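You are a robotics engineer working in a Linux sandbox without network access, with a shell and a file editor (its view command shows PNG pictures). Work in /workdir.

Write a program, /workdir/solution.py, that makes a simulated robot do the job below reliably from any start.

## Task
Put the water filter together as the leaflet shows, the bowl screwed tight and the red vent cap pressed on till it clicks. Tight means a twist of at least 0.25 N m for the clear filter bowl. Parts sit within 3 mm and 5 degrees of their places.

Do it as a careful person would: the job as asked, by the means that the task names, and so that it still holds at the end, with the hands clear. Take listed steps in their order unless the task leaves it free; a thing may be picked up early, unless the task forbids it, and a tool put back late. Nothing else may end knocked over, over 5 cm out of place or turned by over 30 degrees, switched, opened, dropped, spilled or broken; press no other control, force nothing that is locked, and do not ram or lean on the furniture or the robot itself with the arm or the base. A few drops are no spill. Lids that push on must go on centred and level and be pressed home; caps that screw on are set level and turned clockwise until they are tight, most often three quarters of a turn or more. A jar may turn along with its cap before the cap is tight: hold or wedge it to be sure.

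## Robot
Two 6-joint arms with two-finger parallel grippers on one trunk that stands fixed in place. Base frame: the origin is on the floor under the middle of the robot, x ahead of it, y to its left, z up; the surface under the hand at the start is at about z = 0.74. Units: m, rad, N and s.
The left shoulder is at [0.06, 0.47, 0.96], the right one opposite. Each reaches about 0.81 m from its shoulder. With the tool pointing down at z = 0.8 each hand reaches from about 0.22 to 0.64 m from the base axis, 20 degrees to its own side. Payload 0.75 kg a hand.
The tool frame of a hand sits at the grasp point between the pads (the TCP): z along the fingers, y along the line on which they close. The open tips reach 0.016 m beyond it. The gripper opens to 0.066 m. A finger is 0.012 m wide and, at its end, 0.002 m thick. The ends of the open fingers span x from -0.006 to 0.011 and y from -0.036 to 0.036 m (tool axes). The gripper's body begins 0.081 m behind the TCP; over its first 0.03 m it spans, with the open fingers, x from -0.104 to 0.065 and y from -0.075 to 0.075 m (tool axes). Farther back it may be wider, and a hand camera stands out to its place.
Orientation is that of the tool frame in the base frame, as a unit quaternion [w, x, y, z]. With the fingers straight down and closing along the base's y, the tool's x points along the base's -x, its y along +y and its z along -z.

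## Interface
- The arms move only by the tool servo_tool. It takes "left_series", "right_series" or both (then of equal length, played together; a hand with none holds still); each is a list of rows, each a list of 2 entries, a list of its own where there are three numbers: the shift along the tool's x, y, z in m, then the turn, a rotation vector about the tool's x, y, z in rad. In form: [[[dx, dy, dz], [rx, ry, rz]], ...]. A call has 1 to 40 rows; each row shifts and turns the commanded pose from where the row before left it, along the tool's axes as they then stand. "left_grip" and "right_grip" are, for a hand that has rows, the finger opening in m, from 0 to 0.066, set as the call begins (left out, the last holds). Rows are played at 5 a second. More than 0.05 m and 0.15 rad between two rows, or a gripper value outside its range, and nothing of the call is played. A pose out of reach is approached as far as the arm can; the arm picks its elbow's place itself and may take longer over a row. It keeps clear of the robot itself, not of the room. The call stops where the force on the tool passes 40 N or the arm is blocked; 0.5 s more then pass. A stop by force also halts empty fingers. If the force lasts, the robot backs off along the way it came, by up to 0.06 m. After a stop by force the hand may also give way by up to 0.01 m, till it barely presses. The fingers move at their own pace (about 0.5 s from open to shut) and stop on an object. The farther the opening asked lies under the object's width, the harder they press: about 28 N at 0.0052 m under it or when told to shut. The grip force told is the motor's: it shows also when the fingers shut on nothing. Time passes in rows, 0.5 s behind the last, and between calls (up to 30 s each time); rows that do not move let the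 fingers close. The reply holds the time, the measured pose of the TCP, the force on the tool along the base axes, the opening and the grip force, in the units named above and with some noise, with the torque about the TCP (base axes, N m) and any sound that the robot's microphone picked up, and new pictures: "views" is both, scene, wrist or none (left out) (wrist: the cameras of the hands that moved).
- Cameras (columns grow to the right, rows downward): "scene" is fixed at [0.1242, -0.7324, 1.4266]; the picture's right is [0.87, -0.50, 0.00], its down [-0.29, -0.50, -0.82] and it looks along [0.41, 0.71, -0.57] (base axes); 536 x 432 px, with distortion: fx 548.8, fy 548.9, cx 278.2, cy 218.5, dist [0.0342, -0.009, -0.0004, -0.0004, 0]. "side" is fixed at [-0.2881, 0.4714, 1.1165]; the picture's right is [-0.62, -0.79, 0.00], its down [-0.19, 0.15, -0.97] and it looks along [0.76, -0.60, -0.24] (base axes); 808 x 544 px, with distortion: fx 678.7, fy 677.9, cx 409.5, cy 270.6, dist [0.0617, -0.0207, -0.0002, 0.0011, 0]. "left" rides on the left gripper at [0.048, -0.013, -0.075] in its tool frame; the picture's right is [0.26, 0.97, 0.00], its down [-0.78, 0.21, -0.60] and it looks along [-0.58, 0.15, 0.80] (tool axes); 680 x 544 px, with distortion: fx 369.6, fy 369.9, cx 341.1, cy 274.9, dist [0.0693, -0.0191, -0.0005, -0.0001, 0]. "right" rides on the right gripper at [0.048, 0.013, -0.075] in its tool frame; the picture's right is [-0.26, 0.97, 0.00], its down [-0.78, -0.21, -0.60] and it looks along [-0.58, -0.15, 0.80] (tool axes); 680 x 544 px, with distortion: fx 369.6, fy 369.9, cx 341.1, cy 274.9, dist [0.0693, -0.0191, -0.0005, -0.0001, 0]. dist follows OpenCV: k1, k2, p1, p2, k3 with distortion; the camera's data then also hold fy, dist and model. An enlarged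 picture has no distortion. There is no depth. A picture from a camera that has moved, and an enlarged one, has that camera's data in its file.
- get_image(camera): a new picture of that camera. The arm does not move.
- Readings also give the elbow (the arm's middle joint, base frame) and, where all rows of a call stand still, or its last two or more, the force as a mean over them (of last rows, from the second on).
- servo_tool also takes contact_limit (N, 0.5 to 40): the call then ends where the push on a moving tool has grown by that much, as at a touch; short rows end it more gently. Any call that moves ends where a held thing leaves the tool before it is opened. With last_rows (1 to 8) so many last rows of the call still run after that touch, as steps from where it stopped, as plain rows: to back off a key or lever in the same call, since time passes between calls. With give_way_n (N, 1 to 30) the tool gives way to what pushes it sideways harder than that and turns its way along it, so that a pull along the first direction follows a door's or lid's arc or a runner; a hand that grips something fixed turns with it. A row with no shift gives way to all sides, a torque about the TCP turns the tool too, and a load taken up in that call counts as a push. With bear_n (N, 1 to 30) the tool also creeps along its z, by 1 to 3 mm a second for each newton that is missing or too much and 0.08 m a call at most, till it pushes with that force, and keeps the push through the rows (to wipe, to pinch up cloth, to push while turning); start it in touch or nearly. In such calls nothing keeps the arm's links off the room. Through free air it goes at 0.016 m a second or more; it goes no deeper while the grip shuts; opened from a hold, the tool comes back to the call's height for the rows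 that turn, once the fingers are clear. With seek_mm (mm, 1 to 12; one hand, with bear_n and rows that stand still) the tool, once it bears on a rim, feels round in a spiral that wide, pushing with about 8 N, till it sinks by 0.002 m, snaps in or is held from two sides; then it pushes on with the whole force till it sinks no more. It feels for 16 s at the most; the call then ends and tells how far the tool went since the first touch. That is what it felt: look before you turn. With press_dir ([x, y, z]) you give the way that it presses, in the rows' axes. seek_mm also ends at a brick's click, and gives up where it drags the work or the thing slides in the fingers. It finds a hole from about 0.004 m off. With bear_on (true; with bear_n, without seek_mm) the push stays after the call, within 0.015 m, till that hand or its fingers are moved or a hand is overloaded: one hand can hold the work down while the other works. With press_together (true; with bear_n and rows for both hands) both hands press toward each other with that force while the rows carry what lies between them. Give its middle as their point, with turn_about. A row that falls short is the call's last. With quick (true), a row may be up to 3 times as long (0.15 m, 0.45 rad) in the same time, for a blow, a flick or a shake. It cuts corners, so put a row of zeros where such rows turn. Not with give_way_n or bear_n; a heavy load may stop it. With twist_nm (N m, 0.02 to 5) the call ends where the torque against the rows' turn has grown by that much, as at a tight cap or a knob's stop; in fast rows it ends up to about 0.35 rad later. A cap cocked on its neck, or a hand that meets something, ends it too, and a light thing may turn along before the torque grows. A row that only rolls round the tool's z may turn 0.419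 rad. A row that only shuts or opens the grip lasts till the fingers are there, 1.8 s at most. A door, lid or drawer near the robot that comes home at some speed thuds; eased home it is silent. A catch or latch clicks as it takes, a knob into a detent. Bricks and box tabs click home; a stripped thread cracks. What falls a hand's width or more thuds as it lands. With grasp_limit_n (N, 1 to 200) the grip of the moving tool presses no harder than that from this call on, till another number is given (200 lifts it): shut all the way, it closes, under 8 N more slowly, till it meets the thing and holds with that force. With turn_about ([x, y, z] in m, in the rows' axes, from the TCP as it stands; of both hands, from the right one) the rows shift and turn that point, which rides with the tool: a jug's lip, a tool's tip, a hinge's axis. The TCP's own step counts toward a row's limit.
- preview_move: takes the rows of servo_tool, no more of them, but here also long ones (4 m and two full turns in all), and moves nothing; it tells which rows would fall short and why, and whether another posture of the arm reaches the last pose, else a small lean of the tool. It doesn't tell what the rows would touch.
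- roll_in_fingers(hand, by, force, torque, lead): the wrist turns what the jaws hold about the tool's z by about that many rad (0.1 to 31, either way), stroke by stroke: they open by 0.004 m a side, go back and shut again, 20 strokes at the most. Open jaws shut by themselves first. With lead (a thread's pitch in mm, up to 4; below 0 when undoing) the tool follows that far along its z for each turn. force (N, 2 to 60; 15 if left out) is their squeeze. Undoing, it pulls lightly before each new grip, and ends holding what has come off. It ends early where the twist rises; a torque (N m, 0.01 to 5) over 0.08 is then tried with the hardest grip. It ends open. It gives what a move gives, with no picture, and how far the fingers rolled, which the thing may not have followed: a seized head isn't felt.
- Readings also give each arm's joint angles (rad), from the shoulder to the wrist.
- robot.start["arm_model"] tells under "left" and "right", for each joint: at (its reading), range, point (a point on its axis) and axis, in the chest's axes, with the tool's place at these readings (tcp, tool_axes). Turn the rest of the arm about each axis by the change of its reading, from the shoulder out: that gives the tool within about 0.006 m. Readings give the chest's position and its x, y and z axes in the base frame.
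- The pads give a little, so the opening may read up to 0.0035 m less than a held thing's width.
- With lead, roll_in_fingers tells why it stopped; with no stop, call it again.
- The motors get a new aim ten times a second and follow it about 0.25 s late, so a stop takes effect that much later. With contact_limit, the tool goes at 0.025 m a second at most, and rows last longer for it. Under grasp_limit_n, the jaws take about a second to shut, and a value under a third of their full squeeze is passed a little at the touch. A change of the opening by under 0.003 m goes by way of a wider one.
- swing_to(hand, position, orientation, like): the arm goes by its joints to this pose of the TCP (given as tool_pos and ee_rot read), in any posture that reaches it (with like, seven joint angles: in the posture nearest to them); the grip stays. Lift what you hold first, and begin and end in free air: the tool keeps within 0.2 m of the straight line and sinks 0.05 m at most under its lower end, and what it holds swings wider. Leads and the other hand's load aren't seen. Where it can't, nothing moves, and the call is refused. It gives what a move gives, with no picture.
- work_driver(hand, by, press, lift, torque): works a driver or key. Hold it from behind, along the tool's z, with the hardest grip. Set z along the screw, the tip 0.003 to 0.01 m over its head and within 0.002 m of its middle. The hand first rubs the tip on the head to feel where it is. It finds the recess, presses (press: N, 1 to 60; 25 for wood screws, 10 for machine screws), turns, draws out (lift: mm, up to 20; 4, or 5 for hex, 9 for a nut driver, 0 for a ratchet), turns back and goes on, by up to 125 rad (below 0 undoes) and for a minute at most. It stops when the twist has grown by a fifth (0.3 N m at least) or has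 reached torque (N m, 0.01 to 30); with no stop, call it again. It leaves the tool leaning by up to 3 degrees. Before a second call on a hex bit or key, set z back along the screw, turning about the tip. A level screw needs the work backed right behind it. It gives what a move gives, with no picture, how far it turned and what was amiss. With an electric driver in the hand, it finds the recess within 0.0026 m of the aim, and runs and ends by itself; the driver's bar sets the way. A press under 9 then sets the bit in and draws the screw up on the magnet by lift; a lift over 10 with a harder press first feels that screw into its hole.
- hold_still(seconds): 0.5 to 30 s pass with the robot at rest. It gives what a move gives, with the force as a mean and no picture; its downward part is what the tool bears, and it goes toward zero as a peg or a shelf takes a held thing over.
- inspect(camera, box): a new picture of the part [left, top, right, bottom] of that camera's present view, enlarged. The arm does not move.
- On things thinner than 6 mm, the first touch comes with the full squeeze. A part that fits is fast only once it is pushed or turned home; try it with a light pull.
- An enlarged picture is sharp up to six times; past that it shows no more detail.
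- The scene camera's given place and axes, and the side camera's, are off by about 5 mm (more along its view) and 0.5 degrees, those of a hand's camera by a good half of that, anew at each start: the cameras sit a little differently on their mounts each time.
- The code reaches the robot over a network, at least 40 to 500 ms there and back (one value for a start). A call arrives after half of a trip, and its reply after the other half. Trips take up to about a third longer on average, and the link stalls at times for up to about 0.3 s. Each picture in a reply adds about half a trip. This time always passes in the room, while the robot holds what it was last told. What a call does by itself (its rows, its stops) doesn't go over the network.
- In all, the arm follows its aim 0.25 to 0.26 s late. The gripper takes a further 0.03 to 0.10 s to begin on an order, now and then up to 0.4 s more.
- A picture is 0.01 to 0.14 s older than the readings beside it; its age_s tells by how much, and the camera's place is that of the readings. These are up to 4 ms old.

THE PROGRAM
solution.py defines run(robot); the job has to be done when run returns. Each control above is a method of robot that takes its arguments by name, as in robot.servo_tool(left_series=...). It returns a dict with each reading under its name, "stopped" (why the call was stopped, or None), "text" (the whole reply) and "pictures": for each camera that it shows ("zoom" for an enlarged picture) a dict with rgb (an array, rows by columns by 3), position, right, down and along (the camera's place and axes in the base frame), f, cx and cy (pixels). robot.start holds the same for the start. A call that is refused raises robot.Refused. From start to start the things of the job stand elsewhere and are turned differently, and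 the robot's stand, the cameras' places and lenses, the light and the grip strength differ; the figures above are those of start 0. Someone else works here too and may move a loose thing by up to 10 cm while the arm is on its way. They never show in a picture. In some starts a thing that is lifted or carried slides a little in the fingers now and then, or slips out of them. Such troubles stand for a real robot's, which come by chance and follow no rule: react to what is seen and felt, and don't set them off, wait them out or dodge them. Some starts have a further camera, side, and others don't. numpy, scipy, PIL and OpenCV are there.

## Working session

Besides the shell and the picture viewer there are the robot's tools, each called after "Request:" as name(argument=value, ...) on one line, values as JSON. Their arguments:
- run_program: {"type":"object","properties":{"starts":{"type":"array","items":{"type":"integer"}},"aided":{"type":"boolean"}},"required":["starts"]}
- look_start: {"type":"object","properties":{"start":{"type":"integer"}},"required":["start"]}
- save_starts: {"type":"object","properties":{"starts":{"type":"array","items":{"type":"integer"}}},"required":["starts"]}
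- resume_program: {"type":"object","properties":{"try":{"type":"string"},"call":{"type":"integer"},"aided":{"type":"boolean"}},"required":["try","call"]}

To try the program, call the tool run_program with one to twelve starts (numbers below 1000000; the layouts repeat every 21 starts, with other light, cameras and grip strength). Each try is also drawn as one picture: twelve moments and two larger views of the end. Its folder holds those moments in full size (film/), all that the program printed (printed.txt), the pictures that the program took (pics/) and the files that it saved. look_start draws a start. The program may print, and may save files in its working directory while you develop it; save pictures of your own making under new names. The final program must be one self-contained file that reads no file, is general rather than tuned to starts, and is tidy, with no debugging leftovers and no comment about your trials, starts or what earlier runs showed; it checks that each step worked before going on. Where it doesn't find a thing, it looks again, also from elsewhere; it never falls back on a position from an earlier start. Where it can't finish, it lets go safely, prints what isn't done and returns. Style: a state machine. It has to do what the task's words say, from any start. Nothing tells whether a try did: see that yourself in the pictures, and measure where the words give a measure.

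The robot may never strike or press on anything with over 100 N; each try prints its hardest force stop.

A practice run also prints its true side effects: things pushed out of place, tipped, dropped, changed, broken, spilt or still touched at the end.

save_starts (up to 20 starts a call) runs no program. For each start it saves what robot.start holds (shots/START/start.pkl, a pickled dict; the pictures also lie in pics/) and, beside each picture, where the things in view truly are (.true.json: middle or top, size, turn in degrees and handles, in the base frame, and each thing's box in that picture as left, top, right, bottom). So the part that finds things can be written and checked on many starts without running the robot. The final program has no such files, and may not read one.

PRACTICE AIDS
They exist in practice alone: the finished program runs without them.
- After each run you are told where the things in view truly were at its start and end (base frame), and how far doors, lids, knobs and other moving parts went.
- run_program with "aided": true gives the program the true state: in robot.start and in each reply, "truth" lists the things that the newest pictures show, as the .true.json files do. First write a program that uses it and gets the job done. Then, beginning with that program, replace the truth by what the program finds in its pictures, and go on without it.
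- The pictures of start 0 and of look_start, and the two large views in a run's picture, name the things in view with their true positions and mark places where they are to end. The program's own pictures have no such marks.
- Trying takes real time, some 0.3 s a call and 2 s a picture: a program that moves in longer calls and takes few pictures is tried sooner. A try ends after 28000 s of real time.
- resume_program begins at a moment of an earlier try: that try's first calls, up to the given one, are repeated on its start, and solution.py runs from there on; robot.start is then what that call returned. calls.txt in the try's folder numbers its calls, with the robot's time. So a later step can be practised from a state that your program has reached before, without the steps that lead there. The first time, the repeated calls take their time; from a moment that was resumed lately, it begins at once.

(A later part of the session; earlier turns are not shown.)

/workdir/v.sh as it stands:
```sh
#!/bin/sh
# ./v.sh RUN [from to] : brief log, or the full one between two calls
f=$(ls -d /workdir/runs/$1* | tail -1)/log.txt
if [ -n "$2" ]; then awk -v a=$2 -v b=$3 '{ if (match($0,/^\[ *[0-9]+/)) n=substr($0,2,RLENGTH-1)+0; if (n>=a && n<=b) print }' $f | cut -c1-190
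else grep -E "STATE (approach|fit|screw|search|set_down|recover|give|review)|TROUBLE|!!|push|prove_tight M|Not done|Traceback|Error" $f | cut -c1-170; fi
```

```bash
cd /workdir && ./v.sh 038_start5 0 17 | grep -v "obs" | cut -c1-260; grep -h "out of reach" runs/038_start5/log.txt; for s in 6 10 14; do echo == $s; ./v.sh 038_start$s 4 16 | grep -E "ring|travel|TROUBLE" | cut -c1-200; done
```

```text
[  0   0.0] STATE begin None None 
[  2   4.4]    mv left to [ 330.  330. 1000.] err [0.3 1.  1.4] deg [ 0.1 -0.2  0. ] b [0. 0. 0.] F [ 5 -1  2] M [ 0.19  0.18 -0.03] op 66.0/0
[  2   4.4]    travel left q [-0.45 -0.26  2.07 -0.03  1.16  0.17] op 66.0 cpu 0.0
[  4   8.3]    mv right to [ 330. -330. 1000.] err [0.5 0.9 0. ] deg [ 0.  -0.1 -0.1] b [0. 0. 0.] F [4 2 2] M [-0.09  0.28  0.01] op 66.0/0
[  4   8.3]    travel right q [ 0.45 -0.27  2.07  0.03  1.17 -0.16] op 66.0 cpu 0.1
[  6  10.2]   >> ring est [406.5  61.9 744. ] tilt 0.0 foot-head [-111.4  109.    -0. ] | true(6) [409.  59. 744.] tilt 0 yaw -46.0
[  6  10.2]   >> yellow est [ 423.6 -216.   764. ] tilt 0.0 foot-head [ -94.3 -169.    -0. ] | true(6) [ 425. -219.  764.] tilt 0 yaw -5.0
[  6  10.2]   >> green est [621.8 154.4 756. ] tilt 0.0 foot-head [103.9 201.4  -0. ] | true(6) [624. 151. 756.] tilt 0 yaw 133.0
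[  6  10.2]   >> bowl est [ 503.5 -311.3  799.3] tilt 0.0 foot-head [ -14.4 -264.3    0. ] | true(6) [ 505. -314.  799.] tilt 0 yaw 102.0
[  6  10.2]   >> cap est [460.9 245.3 748.5] tilt 0.0 foot-head [-57.  292.3  -0. ] | true(6) [464. 242. 748.] tilt 0 yaw -8.0
[  6  10.2] missing [] cpu 18.2
[  6  10.2] STATE choose None None 
[  6  10.2] cpu 0.9
[  6  10.2] STATE approach ring left cost 0.7 lean 45 side -1 az -64 -55 spot None
[  7  34.0]    mv right to [ 330. -330. 1000.] err [0.8 1.2 1.2] deg [ 0.1 -0.4 -0. ] b [0. 0. 0.] F [3 2 2] M [-0.22  0.25  0.09] op 66.0/0
[  7  34.0]    travel right q [ 0.34 -0.3   2.13  0.21  1.09 -0.69] op 66.0 cpu 0.0
[  8  37.1]    !! servo_tool ["left hand out of reach, approached as far as the arm can: row 9 (row 9: the arm can't take that pose from this"]
[  8  37.1]    mv left to [411. 118. 803.] err [-21.1  51.1  45.6] deg [12.5 -6.9  9.2] b [0. 0. 0.] F [-6  5  4] M [0.21 0.06 0.24] op 18.4/0
[  8  37.1] TROUBLE in approach the left hand was stopped on its way
[  8  37.1] PRINT Setback: the left hand was stopped on its way.
[  8  37.1] STATE recover ring left 
[ 10  42.1]    mv left to [392. 166. 882.] err [ 6.3 -3.2  7.3] deg [-1.3 -0.4  0.4] b [0. 0. 0.] F [ 3 -4 -4] M [-0.14 -0.08  0.01] op 18.4/0
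[ 12  46.0]    mv left to [ 330.  330. 1000.] err [-1.6 -1.7  0.6] deg [ 0.2 -0.1  0. ] b [0. 0. 0.] F [-2 -1 -3] M [-0.02 -0.3   0.07] op 66.0/0
[ 12  46.0]    travel left q [-0.34 -0.32  2.14 -0.28  1.07  0.86] op 66.0 cpu 0.0
[ 12  46.0] STATE survey ring left 
[ 16  48.2]   >> ring est [407.   62.4 744. ] tilt 0.0 foot-head [-111.5  108.8   -0. ] | true(16) [409.  59. 744.] tilt 0 yaw -46.0
[ 16  48.2]   >> yellow est [ 424.1 -215.4  764. ] tilt 0.0 foot-head [ -94.3 -169.    -0. ] | true(16) [ 425. -219.  764.] tilt 0 yaw -5.0
[ 16  48.2]   >> green est [622.2 154.5 756. ] tilt 0.0 foot-head [103.7 201.   -0. ] | true(16) [624. 151. 756.] tilt 0 yaw 133.0
[ 16  48.2]   >> bowl est [ 504.1 -310.8  799.3] tilt 0.0 foot-head [ -14.4 -264.3    0. ] | true(16) [ 505. -314.  799.] tilt 0 yaw 102.0
[ 16  48.2]   >> cap est [461.4 245.5 748.5] tilt 0.0 foot-head [-57.1 292.   -0. ] | true(16) [464. 242. 748.] tilt 0 yaw -8.0
[ 16  48.2] missing [] cpu 2.0
[ 16  48.2] STATE choose None None 
[ 16  48.2] cpu 1.0
[ 16  48.2] STATE approach ring left cost 0.7 lean 45 side 1 az -34 -40 spot None
[ 17  55.1]    mv left to [351.  67. 803.] err [-3.5 -0.7 -0.4] deg [-0.  -0.1  0. ] b [0. 0. 0.] F [-2  2  0] M [ 0.   -0.3   0.11] op 18.4/0
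[ 17  55.1]    travel left q [-1.08  0.51  2.03 -1.22 -0.37  0.83] op 18.4 cpu 0.1
[  8  37.1]    !! servo_tool ["left hand out of reach, approached as far as the arm can: row 9 (row 9: the arm can't take that pose from this"]
== 6
[  4   7.6]    travel right q [ 0.45 -0.27  2.07  0.04  1.17 -0.17] op 66.0 cpu 0.0
[  6   9.4]      obs ring side ok sup 1.00 n 56 sur 0.1 d(mm) [-0.  -0.2 -0. ] rot 0.0
[  6   9.4]      obs ring left ok sup 1.00 n 58 sur 1.0 d(mm) [ -5.5   7.6 -10.2] rot 1.1
[  6   9.4]      obs ring side ok sup 1.00 n 56 sur 0.1 d(mm) [-0.  -0.3 -0. ] rot 0.0
[  6   9.4]   >> ring est [469.5  38.1 744. ] tilt 0.0 foot-head [-99.7 139.2   0. ] | true(6) [471.  38. 744.] tilt 0 yaw 12.0
[  6   9.4] STATE approach ring right cost 0.9 lean 45 side -1 az 36 20 spot None
[  7  37.1]    travel left q [-0.31 -0.34  2.17 -0.3   1.07  0.81] op 66.0 cpu 0.0
[  8  41.5]    travel right q [ 1.05  0.77  1.47 -1.12  0.34  1.45] op 18.6 cpu 0.1
[  9  42.4]      obs ring right NO sup 0.08 n 13 sur 1.6 d(mm) [ 3.7 -1.4 -0.3] rot 0.1
[  9  42.4]      obs ring right NO sup 0.85 n 137 sur 6.2 d(mm) [-48.8  15.5  -0.1] rot 0.2
[  9  42.4] TROUBLE in approach the black seal ring is not where it was
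[  9  42.4] PRINT Setback: the black seal ring is not where it was.
[  9  42.4] STATE recover ring right 
[ 12  50.9]    travel right q [ 0.42 -0.36  2.17  0.12  0.99 -0.34] op 66.0 cpu 0.1
[ 12  50.9] STATE survey ring right 
[ 16  53.0]      obs ring side ok sup 1.00 n 56 sur 0.1 d(mm) [-0.  -0.6 -0.2] rot 0.0
[ 16  53.0]      obs ring scene ok sup 0.83 n 30 sur 0.3 d(mm) [ 0.2  0.8 -0.1] rot 0.0
[ 16  53.0]      obs ring left ok sup 1.00 n 60 sur 1.6 d(mm) [ 2.3 -1.8 -0.1] rot 0.2
[ 16  53.0]      obs ring side ok sup 1.00 n 56 sur 0.4 d(mm) [-0.4 -0.  -0. ] rot 0.0
[ 16  53.0]   >> ring est [420.6  54.3 744. ] tilt 0.0 foot-head [-148.9  155.8    0. ] | true(16) [421.  55. 744.] tilt 0 yaw 12.0
[ 16  53.0] STATE approach ring right cost 0.9 lean 45 side -1 az 40 20 spot None
== 10
[  4   7.9]    travel right q [ 0.47 -0.27  2.07  0.03  1.16 -0.15] op 65.9 cpu 0.1
[  6   9.6]      obs ring right ok sup 1.00 n 59 sur 0.2 d(mm) [0.1 0.1 0.2] rot 0.2
[  6   9.6]      obs ring scene ok sup 1.00 n 58 sur 0.4 d(mm) [-1.6  1.1 -0.9] rot 0.0
[  6   9.6]      obs ring right ok sup 1.00 n 58 sur 0.4 d(mm) [ 0.1 -0.  -0.7] rot 0.1
[  6   9.6]      obs ring side ok sup 0.62 n 35 sur 0.1 d(mm) [ 0.  -0.2 -0.2] rot 0.0
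[  6   9.6]      obs ring right ok sup 1.00 n 59 sur 0.2 d(mm) [ 0.2  0.1 -0.2] rot 0.1
[  6   9.6]   >> ring est [ 589.9 -139.3  744. ] tilt 0.0 foot-head [  72.9 -135.2   -0. ] | true(6) [ 593. -135.  744.] tilt 0 yaw -144.0
[  6   9.6] STATE approach ring right cost 0.8 lean 40 side 1 az 46 45 spot None
[  7  40.2]    travel left q [-0.34 -0.32  2.15 -0.22  1.06  0.76] op 65.9 cpu 0.0
[  8  43.9]    travel right q [ 0.4   0.71  1.52  0.86  0.37 -1.13] op 18.1 cpu 0.1
[  9  44.7]      obs ring right NO sup 0.09 n 16 sur 1.5 d(mm) [0.6 1.7 0.9] rot 0.4
[  9  44.7]      obs ring right NO sup 0.98 n 93 sur 7.1 d(mm) [20.5 53.8  0.3] rot 0.3
[  9  44.7] TROUBLE in approach the black seal ring is not where it was
[  9  44.7] PRINT Setback: the black seal ring is not where it was.
[  9  44.7] STATE recover ring right 
[ 12  51.9]    travel right q [ 0.32 -0.31  2.14  0.3   1.06 -0.83] op 65.9 cpu 0.0
[ 12  51.9] STATE survey ring right 
[ 16  53.7]      obs ring scene ok sup 1.00 n 58 sur 0.1 d(mm) [-0.  -0.  -0.1] rot 0.0
[ 16  53.7]      obs ring scene ok sup 1.00 n 58 sur 0.1 d(mm) [ 0.   0.1 -0.1] rot 0.0
[ 16  53.7]      obs ring right ok sup 1.00 n 56 sur 0.5 d(mm) [-0.3 -0.4 -0.3] rot 0.1
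[ 16  53.7]      obs ring left ok sup 0.92 n 48 sur 0.1 d(mm) [ 0.2 -0.  -0.1] rot 0.0
[ 16  53.7]      obs ring side NO sup 0.08 n 2 sur 0.2 d(mm) [-0.1 -0.2 -0.1] rot 0.0
[ 16  53.7]   >> ring est [611.9 -80.4 744. ] tilt 0.0 foot-head [ 94.7 -77.   -0. ] | true(16) [615. -77. 744.] tilt 0 yaw -144.0
[ 16  53.7] STATE approach ring right cost 0.6 lean 40 side 1 az 42 45 spot None
== 14
[  4   7.7]    travel right q [ 0.46 -0.26  2.07  0.03  1.16 -0.16] op 66.0 cpu 0.0
[  6   9.4]      obs ring left ok sup 1.00 n 111 sur 1.2 d(mm) [ 0.1 -0.1  0.9] rot 1.8
[  6   9.4]      obs ring scene NO sup 0.34 n 20 sur 0.2 d(mm) [-0.7 -1.7  0.1] rot 0.0
[  6   9.4]      obs ring right ok sup 1.00 n 79 sur 0.2 d(mm) [-2.1  0.7  0.2] rot 0.0
[  6   9.4]      obs ring left ok sup 1.00 n 112 sur 0.4 d(mm) [ 0.1 -0.2 -0.2] rot 0.2
[  6   9.4]      obs ring side ok sup 0.98 n 57 sur 0.9 d(mm) [-2.3  0.7  2. ] rot 0.1
[  6   9.4]   >> ring est [356.1 -39.7 744. ] tilt 0.0 foot-head [-162.   12.   -0.] | true(6) [358. -38. 744.] tilt 0 yaw 62.0
[  6   9.4] STATE approach ring left cost 0.8 lean 45 side 1 az -82 -41 spot None
[  7  33.5]    travel right q [ 0.33 -0.33  2.15  0.26  1.06 -0.66] op 66.0 cpu 0.0
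[  8  37.4]    travel left q [-0.92  0.6   1.87  1.43 -0.39 -1.05] op 18.0 cpu 0.1
[  9  38.2]      obs ring left NO sup 0.00 n 0 sur 0.0 d(mm) [ 0. -0. -0.] rot 0.0
[  9  38.2]      obs ring left NO sup 0.05 n 9 sur 0.8 d(mm) [2.5 5.7 0. ] rot 0.0
[  9  38.2] TROUBLE in approach the black seal ring is not where it was
[  9  38.2] PRINT Setback: the black seal ring is not where it was.
[  9  38.2] STATE recover ring left 
[ 12  46.1]    travel left q [-0.32 -0.33  2.16  2.87 -1.11 -2.27] op 66.0 cpu 0.1
[ 12  46.1] STATE survey ring left 
[ 16  47.9]      obs ring side ok sup 1.00 n 56 sur 0.1 d(mm) [-0.   0.1 -0.1] rot 0.0
[ 16  47.9]      obs ring scene ok sup 0.57 n 33 sur 0.2 d(mm) [ 0.3 -0.3 -0.2] rot 0.0
[ 16  47.9]      obs ring left ok sup 1.00 n 40 sur 0.3 d(mm) [-0.2 -0.3  0.1] rot 0.0
[ 16  47.9]      obs ring side ok sup 1.00 n 56 sur 0.2 d(mm) [ 0.   0.1 -0.2] rot 0.0
[ 16  47.9]   >> ring est [383.1  17.  744. ] tilt 0.0 foot-head [-134.7   67.8   -0. ] | true(16) [386.  18. 744.] tilt 0 yaw 61.0
[ 16  47.9] STATE approach ring left cost 0.8 lean 45 side -1 az -32 -56 spot None
```

```bash
cd /workdir && ./v.sh 038_start6 33 99 | grep -v "obs head\|STATE ch" | cut -c1-190
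```

```text
[ 33  95.4]      obs ring left* ok sup 0.98 n 95 sur 1.8 d(mm) [-0.9 -0.3  0.9] rot 0.3
[ 33  95.4]   >> ring est [ 568.3 -101.5  892.5] tilt 0.1 foot-head [ -1.2  -1.1 148.5] | true(33) [ 569. -101.  893.] tilt 0 yaw -12.0
[ 33  95.4] STATE fit_ring ring right 
[ 34  99.5]    mv right to [557. -76. 825.] err [-1.  -0.2 -1.6] deg [-0.2  0.3  0.1] b [0.  0.4 0.4] F [-1 -2 -1] M [ 0.23 -0.02  0.15] op 2.4/20
[ 35 100.4]      obs ring right ok sup 0.85 n 152 sur 0.5 d(mm) [-0.5 -0.1  0.1] rot 0.2
[ 36 100.4]      obs ring left* ok sup 0.97 n 91 sur 1.4 d(mm) [-0.5  0.1  0.5] rot 0.2
[ 36 100.4]   >> ring est [ 568.4 -100.5  805.6] tilt 0.3 foot-head [-1.4 -0.1 61.6] | true(36) [ 568. -100.  806.] tilt 0 yaw -12.0
[ 37 103.9]    mv right to [558. -76. 821.] err [-1.4 -1.6 -1.9] deg [-0.2  0.5  0. ] b [0.6 0.3 1. ] F [-4 -4 -2] M [ 0.19 -0.08  0.25] op 2.4/20
[ 38 106.7]    mv right to [559. -75. 822.] err [-1.3 -0.  -0.5] deg [0.2 0.2 0. ] b [1.1 1.  1.4] F [-1 -2 -1] M [ 0.21 -0.04  0.18] op 2.4/20
[ 39 109.4]    mv right to [559. -75. 821.] err [-1.8 -0.4 -0.6] deg [0.  0.3 0.1] b [1.2 0.5 1. ] F [-4 -3 -2] M [-0.12 -0.05  0.01] op 2.4/20
[ 40 112.1]    mv right to [559. -76. 813.] err [-0.6 -0.1  0.3] deg [-0.   0.1 -0.1] b [1.6 0.4 0.8] F [-3 -4 -1] M [ 0.17 -0.06  0.24] op 2.4/20
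[ 41 113.0]      obs ring right ok sup 0.85 n 151 sur 0.9 d(mm) [-0.1 -0.  -0.2] rot 0.2
[ 42 113.0]      obs ring left* ok sup 0.97 n 87 sur 0.5 d(mm) [ 1.4 -1.2 -0.9] rot 0.1
[ 42 113.0]   >> ring est [ 570.7 -100.   795.8] tilt 0.2 foot-head [ 0.7  0.4 51.7] | true(42) [571. -99. 796.] tilt 0 yaw -12.0
[ 45 118.8]    mv right to [519. -90. 857.] err [1.1 0.  0.2] deg [ 0.  -0.2 -0.2] b [1.6 0.4 0.8] F [ 6  5 -1] M [-0.14  0.06 -0.24] op 18.3/0
[ 47 119.7]      obs ring right NO sup 0.88 n 98 sur 5.7 d(mm) [ 0.1 -0.3 12.1] rot 7.0
[ 47 119.7]      obs ring left* NO sup 0.87 n 108 sur 6.0 d(mm) [ 0.  -0.7 11.9] rot 7.7
[ 47 119.7]   >> ring est [ 570.  -100.5  773.4] tilt 0.0 foot-head [-0.  -0.  29.4] | true(47) [ 570. -100.  786.] tilt 8 yaw -13.0
[ 47 119.7] TROUBLE in check the black seal ring is not seen in its place
[ 47 119.7] PRINT Setback: the black seal ring is not seen in its place.
[ 47 119.7] STATE recover ring right 
[ 49 124.0]    mv right to [520. -90. 887.] err [ 0.9  0.9 -0.9] deg [ 0.2 -0.1 -0.2] b [1.6 0.4 0.8] F [ 3  3 -2] M [ 0.13 -0.05  0.19] op 18.3/0
[ 50 128.1]    mv right to [ 330. -330. 1000.] err [ 0.3  1.5 -1.3] deg [ 0.1 -0.   0. ] b [1.6 0.4 0.8] F [ 0  1 -2] M [ 0.11 -0.12  0.01] op 65.7/0
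[ 50 128.1]    travel right q [ 0.42 -0.36  2.18  0.13  0.99 -0.35] op 65.7 cpu 0.1
[ 50 128.1] STATE review ring right 
[ 54 128.1]    recognise ring True cpu 2.9
[ 54 128.1]      obs ring scene* ok sup 0.83 n 91 sur 0.6 d(mm) [-0.5  0.1 -0.1] rot 0.0
[ 54 128.1]      obs ring right* ok sup 0.85 n 95 sur 0.4 d(mm) [ 0.  -0.   0.2] rot 0.0
[ 54 128.1]      obs ring left* ok sup 0.88 n 102 sur 0.5 d(mm) [ 0.1 -0.1  0.3] rot 0.0
[ 54 128.1]      obs ring side* ok sup 0.85 n 93 sur 0.2 d(mm) [-0.   0.1  0. ] rot 0.0
[ 54 128.1]   >> ring est [569.7 -99.6 785.4] tilt 8.0 foot-head [-0.6 -0.1 41.4] | true(54) [ 570. -100.  786.] tilt 8 yaw -13.0
[ 54 128.1] STATE press_home ring right 
[ 55 137.6]    mv right to [ 567. -101.  832.] err [-0.8  2.7 -0.2] deg [ 0.3 -0.   0.3] b [0. 0. 0.] F [ 2  3 -1] M [ 0.05 -0.19  0.02] op 52.5/0
[ 55 137.6]    travel right q [ 0.64  0.75  1.31 -0.01  0.45  0.07] op 52.5 cpu 0.1
[ 57 141.0]    mv right to [ 567. -101.  820.] err [-1.7  0.3 -0.3] deg [-0.1  0.2  0.1] b [0. 0. 0.] F [ 0 -1 -1] M [-0.07  0.16 -0.02] op 52.5/0
[ 58 143.7]    mv right to [ 568. -101.  820.] err [-0.6 -1.9  0.2] deg [-0.2  0.2 -0.1] b [ 0.9 -0.2  0.1] F [-2 -3  0] M [ 0.03  0.05 -0.02] op 52.5/0
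[ 59 146.3]    mv right to [ 568. -100.  820.] err [-0.5  1.   0. ] deg [ 0.1 -0.   0.2] b [ 0.8  0.9 -0. ] F [ 2  2 -1] M [-0.19  0.14  0.05] op 52.5/0
[ 60 149.1]    mv right to [ 568. -101.  820.] err [ 0.7 -1.1  1. ] deg [-0.  -0.1 -0.2] b [ 0.6 -0.1 -0. ] F [ 2  1 -1] M [-0.27  0.14  0.02] op 52.5/0
[ 61 151.5]    mv right to [ 567. -101.  819.] err [-0.8 -0.1  0.4] deg [ 0.2 -0.   0.1] b [-0.   0.5 -0.5] F [-6 -3 -2] M [ 0.16 -0.26  0.01] op 52.5/0
[ 62 154.6]    mv right to [ 568. -101.  793.] err [ 3.4  3.4 12.2] deg [ 0.8 -0.9  0.1] b [ 0.4  0.3 -0.5] F [-3 -2  4] M [ 0.11 -0.29  0.03] op 52.5/0
[ 63 156.4]    mv right to [ 567. -101.  820.] err [-0.8 -1.4 -1.4] deg [-0.2  0.3  0. ] b [ 0.4  0.3 -0.5] F [-6 -5 -2] M [ 0.09 -0.2   0.05] op 52.5/0
[ 64 158.9]    mv right to [ 544. -119.  859.] err [-0.6  0.  -0.4] deg [ 0.  -0.1 -0. ] b [ 0.4  0.3 -0.5] F [-1 -1 -3] M [ 0.1  -0.26 -0.01] op 52.5/0
[ 66 159.8]      obs ring right ok sup 0.85 n 76 sur 4.9 d(mm) [0.8 0.1 9.8] rot 6.2
[ 66 159.8]      obs ring left* ok sup 0.87 n 106 sur 2.1 d(mm) [-0.9 -0.8  0.4] rot 1.3
[ 66 159.8]   >> ring est [570.5 -99.6 783.4] tilt 7.4 foot-head [ 0.2 -0.3 39.4] | true(66) [ 570. -100.  784.] tilt 8 yaw -13.0
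[ 66 159.8] TROUBLE in check the black seal ring is not seen in its place
[ 66 159.8] PRINT Setback: the black seal ring is not seen in its place.
[ 66 159.8] STATE recover ring right 
[ 68 164.1]    mv right to [ 543. -119.  889.] err [ 0.5  0.1 -0.8] deg [ 0.1 -0.1 -0.1] b [ 0.4  0.3 -0.5] F [8 6 0] M [-0.12  0.27  0.01] op 52.5/0
[ 69 167.6]    mv right to [ 330. -330. 1000.] err [2.1 0.4 0.4] deg [ 0.1 -0.2  0. ] b [ 0.4  0.3 -0.5] F [6 3 2] M [ 0.    0.29 -0.01] op 65.7/0
[ 69 167.6]    travel right q [ 0.41 -0.36  2.18  0.13  0.99 -0.35] op 65.7 cpu 0.1
[ 69 167.6] STATE review ring right 
[ 73 167.6]    recognise ring True cpu 2.7
[ 73 167.6]      obs ring scene* ok sup 0.85 n 93 sur 0.5 d(mm) [-0.4 -0.1 -0.1] rot 0.0
[ 73 167.6]      obs ring right* ok sup 0.78 n 83 sur 0.3 d(mm) [0.  0.1 0.1] rot 0.0
[ 73 167.6]      obs ring left* ok sup 0.88 n 98 sur 0.5 d(mm) [ 0.2 -0.1  0.3] rot 0.0
[ 73 167.6]      obs ring side* ok sup 0.85 n 89 sur 0.5 d(mm) [-0.  0. -0.] rot 0.1
[ 73 167.6]   >> ring est [569.7 -99.2 783.5] tilt 7.4 foot-head [-0.5 -0.3 39.5] | true(73) [ 570. -100.  784.] tilt 8 yaw -13.0
[ 73 167.6] STATE press_home ring right 
[ 74 176.6]    mv right to [ 568. -101.  831.] err [-0.4 -0.8  1.1] deg [0.1 0.  0.2] b [0. 0. 0.] F [-7 -5 -1] M [ 0.18 -0.2  -0.14] op 52.5/0
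[ 74 176.6]    travel right q [ 0.58  0.76  1.29  0.35  0.52 -0.52] op 52.5 cpu 0.1
[ 76 179.8]    mv right to [ 568. -102.  819.] err [ 0.1 -0.3 -0.7] deg [0.1 0.  0.2] b [0. 0. 0.] F [-7 -4 -2] M [ 0.07 -0.15 -0.12] op 52.5/0
[ 77 182.9]    mv right to [ 568. -101.  794.] err [ 1.9  1.4 10.3] deg [ 0.4 -0.6 -0.1] b [-0.   0.1  0.3] F [-12  -7   5] M [ 0.12 -0.17 -0.12] op 52.5/0
[ 78 184.8]    mv right to [ 568. -102.  819.] err [1.  0.3 0.7] deg [-0.2 -0.2 -0.1] b [-0.   0.1  0.3] F [ 4  4 -2] M [ 0.03 -0.01  0.02] op 52.5/0
[ 79 187.0]    mv right to [ 551. -123.  860.] err [ 0.5 -0.1 -1.5] deg [ 0.1 -0.1  0.2] b [-0.   0.1  0.3] F [11  7 -2] M [-0.2   0.22  0.13] op 52.5/0
[ 81 187.9]      obs ring right ok sup 0.92 n 87 sur 4.3 d(mm) [0.5 0.  8.1] rot 5.7
[ 81 187.9]      obs ring left* ok sup 0.87 n 102 sur 2.1 d(mm) [-0.5 -0.6  0.3] rot 1.6
[ 81 187.9]   >> ring est [570.1 -99.3 781.6] tilt 7.1 foot-head [ 0.  -0.4 37.5] | true(81) [ 570. -100.  782.] tilt 7 yaw -13.0
[ 81 187.9] TROUBLE in check the black seal ring is not seen in its place
[ 81 187.9] PRINT Setback: the black seal ring is not seen in its place.
[ 81 187.9] STATE recover ring right 
[ 83 192.2]    mv right to [ 551. -123.  889.] err [-0.2 -0.1 -0.3] deg [0.1 0.  0.1] b [-0.   0.1  0.3] F [5 2 0] M [-0.17  0.2   0.09] op 52.5/0
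[ 84 195.7]    mv right to [ 330. -330. 1000.] err [ 1.5  0.  -0.7] deg [-0.   0.2 -0.2] b [-0.   0.1  0.3] F [1 0 0] M [0.02 0.06 0.  ] op 65.7/0
[ 84 195.7]    travel right q [ 0.41 -0.36  2.18  0.13  0.99 -0.35] op 65.7 cpu 0.1
[ 84 195.7] STATE review ring right 
[ 88 195.7]    recognise ring True cpu 2.8
[ 88 195.7]      obs ring scene* ok sup 0.79 n 87 sur 0.5 d(mm) [-0.5 -0.1 -0.1] rot 0.0
[ 88 195.7]      obs ring right* ok sup 0.91 n 94 sur 0.6 d(mm) [0.1 0.  0.2] rot 0.1
[ 88 195.7]      obs ring left* ok sup 0.89 n 95 sur 0.3 d(mm) [ 0.1 -0.   0.1] rot 0.1
[ 88 195.7]      obs ring side* ok sup 0.92 n 91 sur 0.5 d(mm) [-0. -0. -0.] rot 0.1
[ 88 195.7]   >> ring est [569.7 -99.  781.8] tilt 7.2 foot-head [-0.3 -0.4 37.8] | true(88) [ 570. -100.  782.] tilt 7 yaw -13.0
[ 88 195.7] STATE press_home ring right 
[ 89 206.3]    mv right to [ 568. -102.  831.] err [ 0.4  0.2 -1.2] deg [0.1 0.  0.2] b [0. 0. 0.] F [ 3  1 -2] M [-0.14  0.12  0.14] op 52.5/0
[ 89 206.3]    travel right q [ 0.52  0.82  1.19  0.54  0.69 -0.92] op 52.5 cpu 0.7
[ 91 209.5]    mv right to [ 568. -102.  819.] err [ 0.  -0.4 -0.5] deg [-0.1  0.   0.1] b [0. 0. 0.] F [-4 -2 -2] M [ 0.13 -0.21 -0.18] op 52.5/0
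[ 92 212.6]    mv right to [ 568. -101.  794.] err [0.6 1.  3.6] deg [ 0.2 -0.4  0.4] b [-0.   0.2  0.3] F [3 1 0] M [-0.1   0.17  0.18] op 52.5/0
[ 93 214.7]    mv right to [ 568. -102.  819.] err [ 0.9 -0.2  0.3] deg [-0.3 -0.2 -0. ] b [-0.   0.2  0.3] F [-6 -3 -1] M [ 0.11 -0.15 -0.07] op 52.5/0
[ 94 216.9]    mv right to [ 558. -128.  860.] err [ 0.  -0.4 -0.7] deg [ 0.2 -0.1  0.3] b [-0.   0.2  0.3] F [ 6  3 -2] M [-0.09  0.07  0.1 ] op 52.5/0
[ 96 217.8]      obs ring right ok sup 0.83 n 85 sur 0.6 d(mm) [0.3 0.1 0.2] rot 0.9
[ 96 217.8]      obs ring left* ok sup 0.98 n 106 sur 1.1 d(mm) [ 0.  -0.3  0.3] rot 0.6
[ 96 217.8]   >> ring est [569.6 -99.1 773.5] tilt 0.0 foot-head [ 0.   0.  29.4] | true(96) [ 570. -100.  774.] tilt 0 yaw -13.0
[ 96 217.8] STATE tick_off ring right 
[ 96 217.8] PRINT Fitted: black seal ring.
[ 96 217.8] STATE survey None None 
```

```bash
cd /workdir
./v.sh 038_start10 33 54 | grep -v "obs head\|STATE ch" | cut -c1-190; echo ....; ./v.sh 038_start10 139 160 | grep -v "obs head\|STATE ch" | cut -c1-190; echo ....; ./v.sh 038_start10 190 208 | grep -v "obs head\|STATE ch" | cut -c1-190
```

```text
[ 33  99.2]      obs ring left* ok sup 1.00 n 157 sur 1.6 d(mm) [-0.5  0.1  0.9] rot 0.3
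[ 33  99.2]   >> ring est [516.4  -3.2 893.5] tilt 0.2 foot-head [ -0.8  -0.1 149.5] | true(33) [519.   0. 894.] tilt 0 yaw -141.0
[ 33  99.2] STATE fit_ring ring right 
[ 34 103.5]    mv right to [533. -25. 823.] err [-0.1 -0.4 -0.1] deg [-0.   0.1  0.1] b [ 0.2 -0.3 -0. ] F [4 3 0] M [-0.12  0.25 -0.06] op 3.0/32
[ 35 104.3]      obs ring right ok sup 0.98 n 197 sur 0.3 d(mm) [-0.1 -0.1  0.2] rot 0.0
[ 36 104.3]      obs ring left* ok sup 0.71 n 122 sur 0.8 d(mm) [-0.2  1.   0.4] rot 0.1
[ 36 104.3]   >> ring est [518.5  -3.1 807.2] tilt 0.4 foot-head [ 1.3  0.  63.1] | true(36) [521.   0. 808.] tilt 1 yaw -140.0
[ 37 107.4]    mv right to [533. -25. 819.] err [-0.5 -0.4 -2.1] deg [-0.1  0.2 -0.3] b [0.2 0.1 0. ] F [ 2  2 -2] M [-0.14  0.27 -0.06] op 3.0/33
[ 38 110.2]    mv right to [533. -25. 820.] err [ 0.3 -0.8 -0.6] deg [-0.2  0.2 -0.2] b [0.3 0.2 1. ] F [-3 -3 -1] M [ 0.09  0.05 -0.05] op 3.0/33
[ 39 113.0]    mv right to [532. -24. 820.] err [-0.9  0.7  0.3] deg [-0.1  0.3  0.2] b [-0.   0.5  0.8] F [ 2  2 -1] M [-0.25  0.14  0.04] op 3.0/33
[ 40 115.5]    mv right to [533. -25. 819.] err [ 0.2 -2.8 -3. ] deg [-0.4  0.4 -0.4] b [ 0.5 -0.   0.2] F [-4 -4 -2] M [-0.01  0.15 -0.05] op 3.0/34
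[ 41 118.5]    mv right to [533. -24. 820.] err [0.3 1.2 1.7] deg [0.  0.2 0.1] b [0.1 1.4 1.6] F [-9 -8  0] M [ 0.15 -0.35  0.06] op 3.0/33
[ 41 118.5] TROUBLE in fit_ring the right hand does not come to its place
[ 41 118.5] PRINT Setback: the right hand does not come to its place.
[ 41 118.5] STATE recover ring right 
[ 41 118.5] STATE put_back ring right 
[ 42 122.8]    mv right to [533. -22. 912.] err [0.8 0.6 1.7] deg [ 0.3 -0.2  0.2] b [-0.   0.1 -0.1] F [4 4 0] M [-0.11 -0.05  0.03] op 3.0/34
[ 42 122.8] STATE set_down ring right 
[ 43 128.9]    mv right to [ 332. -164.  790.] err [ 0.7  2.4 -0.3] deg [ 0.2 -0.2 -0. ] b [-0.   0.1 -0.1] F [-1 -1  1] M [-0.01  0.09 -0.06] op 2.6/33
[ 43 128.9]    travel right q [ 0.94  0.39  2.32  0.84 -0.31 -0.57] op 2.6 cpu 0.6
[ 44 129.7]      obs ring right ok sup 1.00 n 209 sur 0.5 d(mm) [-0.2 -0.2 -0. ] rot 0.2
[ 44 129.7]   >> ring est [ 320.9 -137.5  773.9] tilt 0.6 foot-head [-196.3 -134.3   29.9] | true(44) [ 324. -133.  773.] tilt 1 yaw -149.0
[ 45 133.0]    mv right to [ 332. -164.  768.] err [ 1.   1.1 -0.2] deg [ 0.   0.2 -0.1] b [0. 0. 0.] F [-1  0 -2] M [ 0.03 -0.15 -0.17] op 2.6/33
[ 46 135.0]    mv right to [ 331. -164.  758.] err [0.9 2.1 3. ] deg [ 0.2 -0.3  0.1] b [-0.5 -0.6  0.1] F [-2 -2  2] M [-0.02  0.08  0.09] op 2.6/33
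[ 49 139.9]    mv right to [ 301. -183.  808.] err [-0.6  0.8 -1.2] deg [ 0.1 -0.1 -0. ] b [-0.5 -0.6  0.1] F [-2  0 -2] M [ 0.05 -0.31 -0.19] op 17.8/0
[ 50 140.7]      obs ring right ok sup 0.88 n 173 sur 1.9 d(mm) [ 0.2 -0.1  1.1] rot 0.1
[ 50 140.7] STATE survey ring right 
[ 54 142.7]      obs ring scene ok sup 0.82 n 31 sur 0.6 d(mm) [ 0.3  0.8 -0.1] rot 0.0
[ 54 142.7]      obs ring right ok sup 0.88 n 172 sur 1.0 d(mm) [ 0.  -0.1  0.3] rot 0.1
[ 54 142.7]      obs ring side ok sup 1.00 n 59 sur 0.8 d(mm) [ 0.6  0.4 -0.5] rot 0.1
[ 54 142.7]      obs yellow scene ok sup 0.97 n 29 sur 0.3 d(mm) [ 0.2 -0.  -0.2] rot 0.0
[ 54 142.7]      obs yellow left ok sup 0.97 n 39 sur 0.7 d(mm) [-0.3 -0.1 -0.3] rot 0.0
[ 54 142.7]      obs yellow side ok sup 1.00 n 39 sur 0.2 d(mm) [-0.1 -0.  -0.2] rot 0.0
[ 54 142.7]      obs green scene ok sup 1.00 n 30 sur 0.2 d(mm) [-0.2  0.1  0.1] rot 0.0
[ 54 142.7]      obs green left ok sup 1.00 n 41 sur 0.5 d(mm) [-0.2  0.  -0.1] rot 0.0
[ 54 142.7]      obs green side ok sup 1.00 n 37 sur 0.2 d(mm) [0.1 0.1 0. ] rot 0.0
[ 54 142.7]      obs bowl scene ok sup 0.87 n 79 sur 0.2 d(mm) [-0.2  0.2 -0.1] rot 0.0
[ 54 142.7]      obs bowl left ok sup 0.93 n 90 sur 0.2 d(mm) [-0.  0.  0.] rot 0.0
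[ 54 142.7]      obs bowl side ok sup 0.93 n 84 sur 0.3 d(mm) [-0.  -0.   0.2] rot 0.0
[ 54 142.7]      obs cap scene NO sup 0.27 n 8 sur 0.0 d(mm) [ 0. -0. -0.] rot 0.0
[ 54 142.7]      obs cap left ok sup 1.00 n 30 sur 0.6 d(mm) [-0.3  0.1 -0.1] rot 0.0
[ 54 142.7]      obs cap side ok sup 1.00 n 24 sur 0.0 d(mm) [0. 0. 0.] rot 0.0
[ 54 142.7]   >> ring est [ 320.5 -138.   744. ] tilt 0.0 foot-head [-196.6 -134.    -0. ] | true(54) [ 324. -134.  744.] tilt 0 yaw -149.0
[ 54 142.7]   >> yellow est [550.7 182.2 764. ] tilt 0.0 foot-head [ 33.6 186.1  -0.1] | true(54) [553. 186. 764.] tilt 0 yaw 119.0
[ 54 142.7]   >> green est [419.  167.5 756. ] tilt 0.0 foot-head [-98.1 171.5  -0. ] | true(54) [421. 171. 756.] tilt 0 yaw -65.0
[ 54 142.7]   >> bowl est [445.9  35.  799.3] tilt 0.0 foot-head [-71.2  39.   -0. ] | true(54) [449.  39. 799.] tilt 0 yaw -170.0
[ 54 142.7]   >> cap est [482.2 158.5 748.5] tilt 0.0 foot-head [-34.9 162.5  -0. ] | true(54) [485. 162. 748.] tilt 0 yaw 124.0
[ 54 142.7] missing [] cpu 1.3
[ 54 142.7] cpu 5.9
[ 54 142.7] STATE approach ring right cost 0.5 lean 45 side 1 az 51 60 spot None
....
[139 317.6]      obs green scene ok sup 1.00 n 30 sur 0.1 d(mm) [-0.   0.1  0.1] rot 0.0
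[139 317.6]      obs green right ok sup 0.62 n 28 sur 0.4 d(mm) [0.2 0.1 0. ] rot 0.0
[139 317.6]      obs green left ok sup 1.00 n 40 sur 0.5 d(mm) [-0.   0.2 -0.1] rot 0.0
[139 317.6]      obs green side ok sup 1.00 n 37 sur 0.1 d(mm) [0.  0.1 0. ] rot 0.0
[139 317.6]      obs bowl scene ok sup 0.61 n 49 sur 0.1 d(mm) [-0.   0.1  0.1] rot 0.0
[139 317.6]      obs bowl right ok sup 0.83 n 84 sur 2.6 d(mm) [ 0.5 -0.9 -0. ] rot 0.1
[139 317.6]      obs bowl left ok sup 0.92 n 90 sur 0.5 d(mm) [-0.1  0.1 -0.2] rot 0.0
[139 317.6]      obs bowl side ok sup 0.94 n 87 sur 0.2 d(mm) [0.1 0.  0.1] rot 0.0
[139 317.6]      obs cap scene NO sup 0.23 n 7 sur 0.1 d(mm) [ 0.1 -0.  -0. ] rot 0.0
[139 317.6]      obs cap right ok sup 0.88 n 14 sur 0.4 d(mm) [0.1 0.1 0.1] rot 0.0
[139 317.6]      obs cap left ok sup 1.00 n 30 sur 0.6 d(mm) [-0.1  0.2 -0.2] rot 0.0
[139 317.6]      obs cap side ok sup 1.00 n 24 sur 0.1 d(mm) [-0. -0.  0.] rot 0.0
[139 317.6]   >> green est [419.1 167.1 756. ] tilt 0.0 foot-head [-98.  171.3  -0.1] | true(139) [421. 171. 756.] tilt 0 yaw -65.0
[139 317.6]   >> bowl est [446.2  34.5 799.3] tilt 0.0 foot-head [-71.   38.6  -0. ] | true(139) [449.  39. 799.] tilt 0 yaw -170.0
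[139 317.6]   >> cap est [482.3 158.2 748.5] tilt 0.0 foot-head [-34.9 162.4  -0.1] | true(139) [485. 162. 748.] tilt 0 yaw 124.0
[139 317.6] missing [] cpu 1.2
[139 317.6] cpu 4.7
[139 317.6] STATE approach green left cost 0.8 lean 45 side 1 az -40 -46 spot None
[140 327.4]    mv right to [ 330. -330. 1000.] err [ 0.  -0.5  0.2] deg [-0.3 -0.2 -0.1] b [-0.1  0.5  2.5] F [-2  0 -1] M [-0.01 -0.18 -0.07] op 65.9/0
[140 327.4]    travel right q [ 0.31 -0.31  2.14  0.3   1.07 -0.84] op 65.9 cpu 0.1
[141 330.4]    mv left to [386. 195. 806.] err [-0.2  0.1 -1.1] deg [-0.  -0.1 -0.1] b [0. 0. 0.] F [-3  2 -3] M [-0.22 -0.24 -0.04] op 65.9/0
[141 330.4]    travel left q [-0.7   0.35  2.35  0.05 -0.34 -0.07] op 65.9 cpu 0.0
[142 331.3]      obs yellow left NO sup 0.42 n 22 sur 0.5 d(mm) [ 0.  -0.3 -0.1] rot 0.0
[142 331.3]      obs green left ok sup 1.00 n 113 sur 0.8 d(mm) [ 0.4 -0.2 -0.3] rot 0.1
[143 334.1]    mv left to [403. 181. 785.] err [ 0.9 -1.5  0.2] deg [ 0.1 -0.   0. ] b [0. 0. 0.] F [ 1 -2 -1] M [0.17 0.23 0.06] op 65.9/0
[144 335.0]      obs yellow left NO sup 0.52 n 30 sur 0.3 d(mm) [-0.  -0.1  0. ] rot 0.0
[144 335.0]      obs green left ok sup 0.97 n 134 sur 1.3 d(mm) [ 0.1 -0.1 -0.2] rot 0.1
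[145 337.9]    mv left to [419. 168. 764.] err [ 0.4 -1.6 -0.2] deg [-0.   0.  -0.2] b [-0.5  0.7 -0.1] F [-1 -1  0] M [0.06 0.12 0.07] op 65.9/0
[145 337.9]   >> green est [419.7 166.8 756. ] tilt 0.0 foot-head [-97.6 171.4  -0.1] | true(145) [421. 171. 756.] tilt 0 yaw -65.0
[145 337.9] STATE lift green left 
[147 341.7]    !! servo_tool ['stopped in row 6 (left hand): the held thing left the tool; the commanded pose is now the measured one']
[147 341.7]    mv left to [419. 166. 794.] err [-1.   0.  -1.7] deg [ 0.2  0.1 -0.3] b [-0.4  1.2  0.1] F [ 1  0 -2] M [-0.14 -0.07  0.07] op 0.0/24
[147 341.7] TROUBLE in lift the left hand is held back
[147 341.7] PRINT Setback: the left hand is held back.
[147 341.7] STATE recover green left 
[149 345.2]    mv left to [419. 166. 823.] err [ 1.7 -3.2  6.4] deg [-0.7 -0.8 -0.7] b [-0.4  1.2  0.1] F [ 0 -1 -3] M [-0.18 -0.15  0.01] op 65.9/0
[151 349.1]    mv left to [ 330.  330. 1000.] err [0.  1.  0.2] deg [ 0.2 -0.2  0.2] b [-0.4  1.2  0.1] F [ 1  0 -2] M [-0.09  0.01 -0.03] op 65.9/0
[151 349.1]    travel left q [-0.34 -0.33  2.15 -0.21  1.07  0.76] op 65.9 cpu 0.1
[151 349.1] STATE review green left 
[155 349.1]      obs yellow scene* ok sup 0.99 n 80 sur 1.5 d(mm) [-0.6 -0.2  0.6] rot 0.1
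[155 349.1]      obs yellow right* ok sup 0.99 n 110 sur 1.5 d(mm) [-0.3  0.2  0.2] rot 0.1
[155 349.1]      obs yellow left* ok sup 0.80 n 89 sur 0.5 d(mm) [ 0.1 -0.1  0.1] rot 0.1
[155 349.1]      obs yellow side* ok sup 0.56 n 63 sur 0.6 d(mm) [-0.1  0.1 -0.1] rot 0.0
[155 349.1]    recognise green False cpu 2.5
[155 349.1]      obs green scene* NO sup 0.00 n 0 sur 0.0 d(mm) [0. 0. 0.] rot 0.0
[155 349.1]      obs green right* NO sup 0.00 n 0 sur 0.0 d(mm) [0. 0. 0.] rot 0.0
[155 349.1]      obs green left* NO sup 0.00 n 0 sur 0.0 d(mm) [0. 0. 0.] rot 0.0
[155 349.1]      obs green side* NO sup 0.00 n 0 sur 0.0 d(mm) [0. 0. 0.] rot 0.0
[155 349.1] STATE survey green left 
[159 354.7]      obs green left ok sup 1.00 n 41 sur 0.1 d(mm) [ 0.1 -0.1 -0. ] rot 0.0
[159 354.7]      obs green left ok sup 1.00 n 41 sur 0.1 d(mm) [-0.  0. -0.] rot 0.0
[159 354.7]      obs green side ok sup 1.00 n 37 sur 0.0 d(mm) [ 0. -0. -0.] rot 0.0
[159 354.7]      obs bowl scene ok sup 0.88 n 72 sur 0.3 d(mm) [-0.2  0.2  0.1] rot 0.0
[159 354.7]      obs bowl right ok sup 0.95 n 89 sur 0.6 d(mm) [-0.3  0.1 -0. ] rot 0.0
[159 354.7]      obs bowl left ok sup 0.93 n 95 sur 0.2 d(mm) [ 0.   0.1 -0. ] rot 0.0
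[159 354.7]      obs bowl side ok sup 0.94 n 88 sur 0.2 d(mm) [0.1 0.  0.1] rot 0.0
[159 354.7]      obs cap scene NO sup 0.23 n 7 sur 0.1 d(mm) [ 0.  -0.  -0.1] rot 0.0
[159 354.7]      obs cap right NO sup 0.00 n 0 sur 0.0 d(mm) [0. 0. 0.] rot 0.0
[159 354.7]      obs cap left ok sup 1.00 n 30 sur 0.3 d(mm) [ 0.   0.1 -0. ] rot 0.0
[159 354.7]      obs cap side ok sup 1.00 n 30 sur 0.1 d(mm) [-0. -0.  0.] rot 0.0
[159 354.7]   >> green est [410.7 162.3 756. ] tilt 0.0 foot-head [-106.5  166.9   -0.1] | true(159) [413. 167. 756.] tilt 0 yaw -57.0
[159 354.7]   >> bowl est [446.2  34.1 799.3] tilt 0.0 foot-head [-71.   38.8  -0.1] | true(159) [449.  39. 799.] tilt 0 yaw -170.0
[159 354.7]   >> cap est [482.4 157.8 748.5] tilt 0.0 foot-head [-34.8 162.5  -0.1] | true(159) [485. 162. 748.] tilt 0 yaw 124.0
[159 354.7] missing [] cpu 1.9
[159 354.7] cpu 4.1
[159 354.7] STATE approach green left cost 1.2 lean 35 side 1 az -71 -61 spot None
[160 363.9]    mv left to [400. 195. 813.] err [-0.2 -1.6 -0.1] deg [ 0.  -0.2 -0.1] b [0. 0. 0.] F [ 0  0 -1] M [ 0.02  0.04 -0.07] op 65.9/0
[160 363.9]    travel left q [-0.51  0.38  2.12 -1.15  0.43  1.73] op 65.9 cpu 0.0
....
[190 412.9]      obs bowl scene ok sup 0.87 n 72 sur 0.3 d(mm) [-0.1  0.2  0.1] rot 0.0
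[190 412.9]      obs bowl right ok sup 0.95 n 90 sur 0.5 d(mm) [-0.2  0.1  0. ] rot 0.0
[190 412.9]      obs bowl side ok sup 0.94 n 88 sur 0.2 d(mm) [0.1 0.  0.1] rot 0.0
[190 412.9]      obs cap scene NO sup 0.23 n 7 sur 0.1 d(mm) [ 0.  -0.1 -0.1] rot 0.0
[190 412.9]      obs cap right NO sup 0.00 n 0 sur 0.0 d(mm) [0. 0. 0.] rot 0.0
[190 412.9]      obs cap side ok sup 1.00 n 30 sur 0.0 d(mm) [-0. -0. -0.] rot 0.0
[190 412.9]   >> bowl est [446.2  34.1 799.3] tilt 0.0 foot-head [-71.1  38.8  -0.1] | true(190) [449.  39. 799.] tilt 0 yaw -170.0
[190 412.9]   >> cap est [482.4 157.8 748.5] tilt 0.0 foot-head [-34.8 162.4  -0.1] | true(190) [485. 162. 748.] tilt 0 yaw 124.0
[190 412.9] missing [] cpu 0.9
[190 412.9] cpu 2.3
[190 412.9] STATE approach bowl left cost 1.6 lean 35 side 1 az -33 -31 spot None
[191 419.8]    mv left to [391.  71. 888.] err [-1.9  0.4 -0.6] deg [-0.1  0.  -0.2] b [-0.1 -0.7  1.4] F [-1  0 -3] M [-0.22 -0.15 -0.16] op 65.5/0
[191 419.8]    travel left q [-0.97  0.36  1.81  0.54  0.45 -0.83] op 65.5 cpu 0.3
[192 420.6]      obs yellow left NO sup 0.21 n 11 sur 0.2 d(mm) [ 0.   0.1 -0. ] rot 0.0
[192 420.6]      obs green left ok sup 0.94 n 45 sur 0.4 d(mm) [-0.1 -0.  -0.1] rot 0.0
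[192 420.6]      obs bowl left ok sup 0.86 n 165 sur 0.7 d(mm) [0.1 0.4 0.1] rot 0.1
[193 423.6]    mv left to [406.  61. 863.] err [-0.   0.7 -0. ] deg [ 0.  0. -0.] b [0. 0. 0.] F [ 0  1 -3] M [-0.27 -0.11 -0.17] op 65.5/0
[194 424.4]      obs yellow left NO sup 0.15 n 9 sur 0.2 d(mm) [0. 0. 0.] rot 0.0
[194 424.4]      obs green left ok sup 0.95 n 54 sur 0.6 d(mm) [-0.1 -0.2  0.1] rot 0.0
[194 424.4]      obs bowl left ok sup 0.88 n 180 sur 1.1 d(mm) [-0.1  0.   0.2] rot 0.1
[195 427.6]    mv left to [446.  34. 793.] err [ 0.6 -0.1  0.3] deg [-0.1  0.1  0.2] b [ 0.  -0.3  0. ] F [ 0  1 -2] M [-0.27 -0.12 -0.19] op 65.5/0
[195 427.6]   >> bowl est [446.2  34.4 799.3] tilt 0.0 foot-head [-71.1  39.2  -0. ] | true(195) [449.  39. 799.] tilt 0 yaw -170.0
[195 427.6] STATE lift bowl left 
[197 431.1]    mv left to [448.  34. 824.] err [-0.3 -0.7 -1.5] deg [0.  0.2 0.2] b [-0.3 -0.1 -0.1] F [ 3 -4 -2] M [0.28 0.18 0.2 ] op 57.7/33
[198 432.0]      obs yellow left NO sup 0.00 n 0 sur 0.0 d(mm) [0. 0. 0.] rot 0.0
[198 432.0]      obs green left ok sup 0.73 n 72 sur 0.8 d(mm) [0.1 0.  0.3] rot 0.0
[198 432.0]      obs bowl left NO sup 0.24 n 33 sur 1.2 d(mm) [-0.5 -0.5 -0.5] rot 2.2
[198 432.0]      obs bowl left NO sup 0.25 n 23 sur 3.2 d(mm) [-0.7  2.5 -4.3] rot 21.6
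[199 432.0]      obs yellow right* ok sup 0.97 n 92 sur 1.0 d(mm) [-0.2  0.   0.2] rot 0.0
[199 432.0]      obs green right* ok sup 0.97 n 111 sur 2.1 d(mm) [ 0.5 -0.4  0.1] rot 0.1
[199 432.0]      obs bowl right* NO sup 0.38 n 68 sur 1.7 d(mm) [-2.6 -5.2  2.9] rot 1.9
[199 432.0]      obs bowl right* ok sup 0.89 n 214 sur 5.2 d(mm) [ -2.2  -5.3 -24.9] rot 5.5
[199 432.0]   >> bowl est [444.4  33.8 802.8] tilt 5.5 foot-head [-73.9  32.9   3.8] | true(199) [447.  39. 803.] tilt 6 yaw -172.0
[199 432.0] TROUBLE in lift the clear filter bowl has slid in the fingers
[199 432.0] PRINT Setback: the clear filter bowl has slid in the fingers.
[199 432.0] STATE recover bowl left 
[199 432.0] STATE put_back bowl left 
[199 432.0] STATE set_down bowl left 
[200 436.1]    mv left to [446.  26. 817.] err [ 2.3 -1.6  6.5] deg [-0.7 -0.4  0.1] b [-0.3 -0.1 -0.1] F [-1  3  1] M [-0.33 -0.06 -0.12] op 57.7/33
[203 441.1]    mv left to [409.  43. 890.] err [ 0.2 -1.8  0.5] deg [-0.1  0.2  0. ] b [-0.3 -0.1 -0.1] F [ 4 -8  0] M [0.28 0.12 0.19] op 65.9/0
[204 441.9]      obs bowl left NO sup 0.43 n 70 sur 1.5 d(mm) [1.  3.6 0.2] rot 0.0
[204 441.9]      obs bowl left NO sup 0.49 n 81 sur 0.6 d(mm) [ 2.9  3.9 -0. ] rot 0.0
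[204 441.9] STATE survey bowl left 
[208 444.1]      obs bowl side ok sup 0.89 n 83 sur 0.6 d(mm) [-1.   1.  -0.4] rot 0.1
[208 444.1]      obs bowl scene ok sup 0.86 n 54 sur 1.6 d(mm) [-2.2  1.9  0.3] rot 0.0
[208 444.1]      obs bowl right ok sup 0.93 n 63 sur 1.4 d(mm) [-0.3  1.1  0.4] rot 0.0
[208 444.1]      obs bowl left NO sup 0.50 n 84 sur 2.0 d(mm) [ 0.7 -0.2  0.5] rot 0.1
[208 444.1]      obs bowl side ok sup 0.87 n 82 sur 0.9 d(mm) [ 0.3 -0.7  0.4] rot 0.1
[208 444.1]      obs cap scene NO sup 0.36 n 10 sur 0.2 d(mm) [ 0.1 -0.1 -0.1] rot 0.0
[208 444.1]      obs cap right NO sup 0.00 n 0 sur 0.0 d(mm) [0. 0. 0.] rot 0.0
[208 444.1]      obs cap side ok sup 1.00 n 30 sur 0.0 d(mm) [-0.  0. -0.] rot 0.0
[208 444.1]   >> bowl est [447.1  30.5 799.3] tilt 0.0 foot-head [-70.3  35.3  -0. ] | true(208) [447.  35. 801.] tilt 4 yaw -172.0
[208 444.1]   >> cap est [482.6 157.6 748.5] tilt 0.0 foot-head [-34.7 162.4  -0.1] | true(208) [485. 162. 748.] tilt 0 yaw 124.0
[208 444.1] missing [] cpu 1.9
[208 444.1] cpu 2.1
[208 444.1] STATE approach bowl left cost 1.8 lean 35 side 1 az -33 -61 spot None
```

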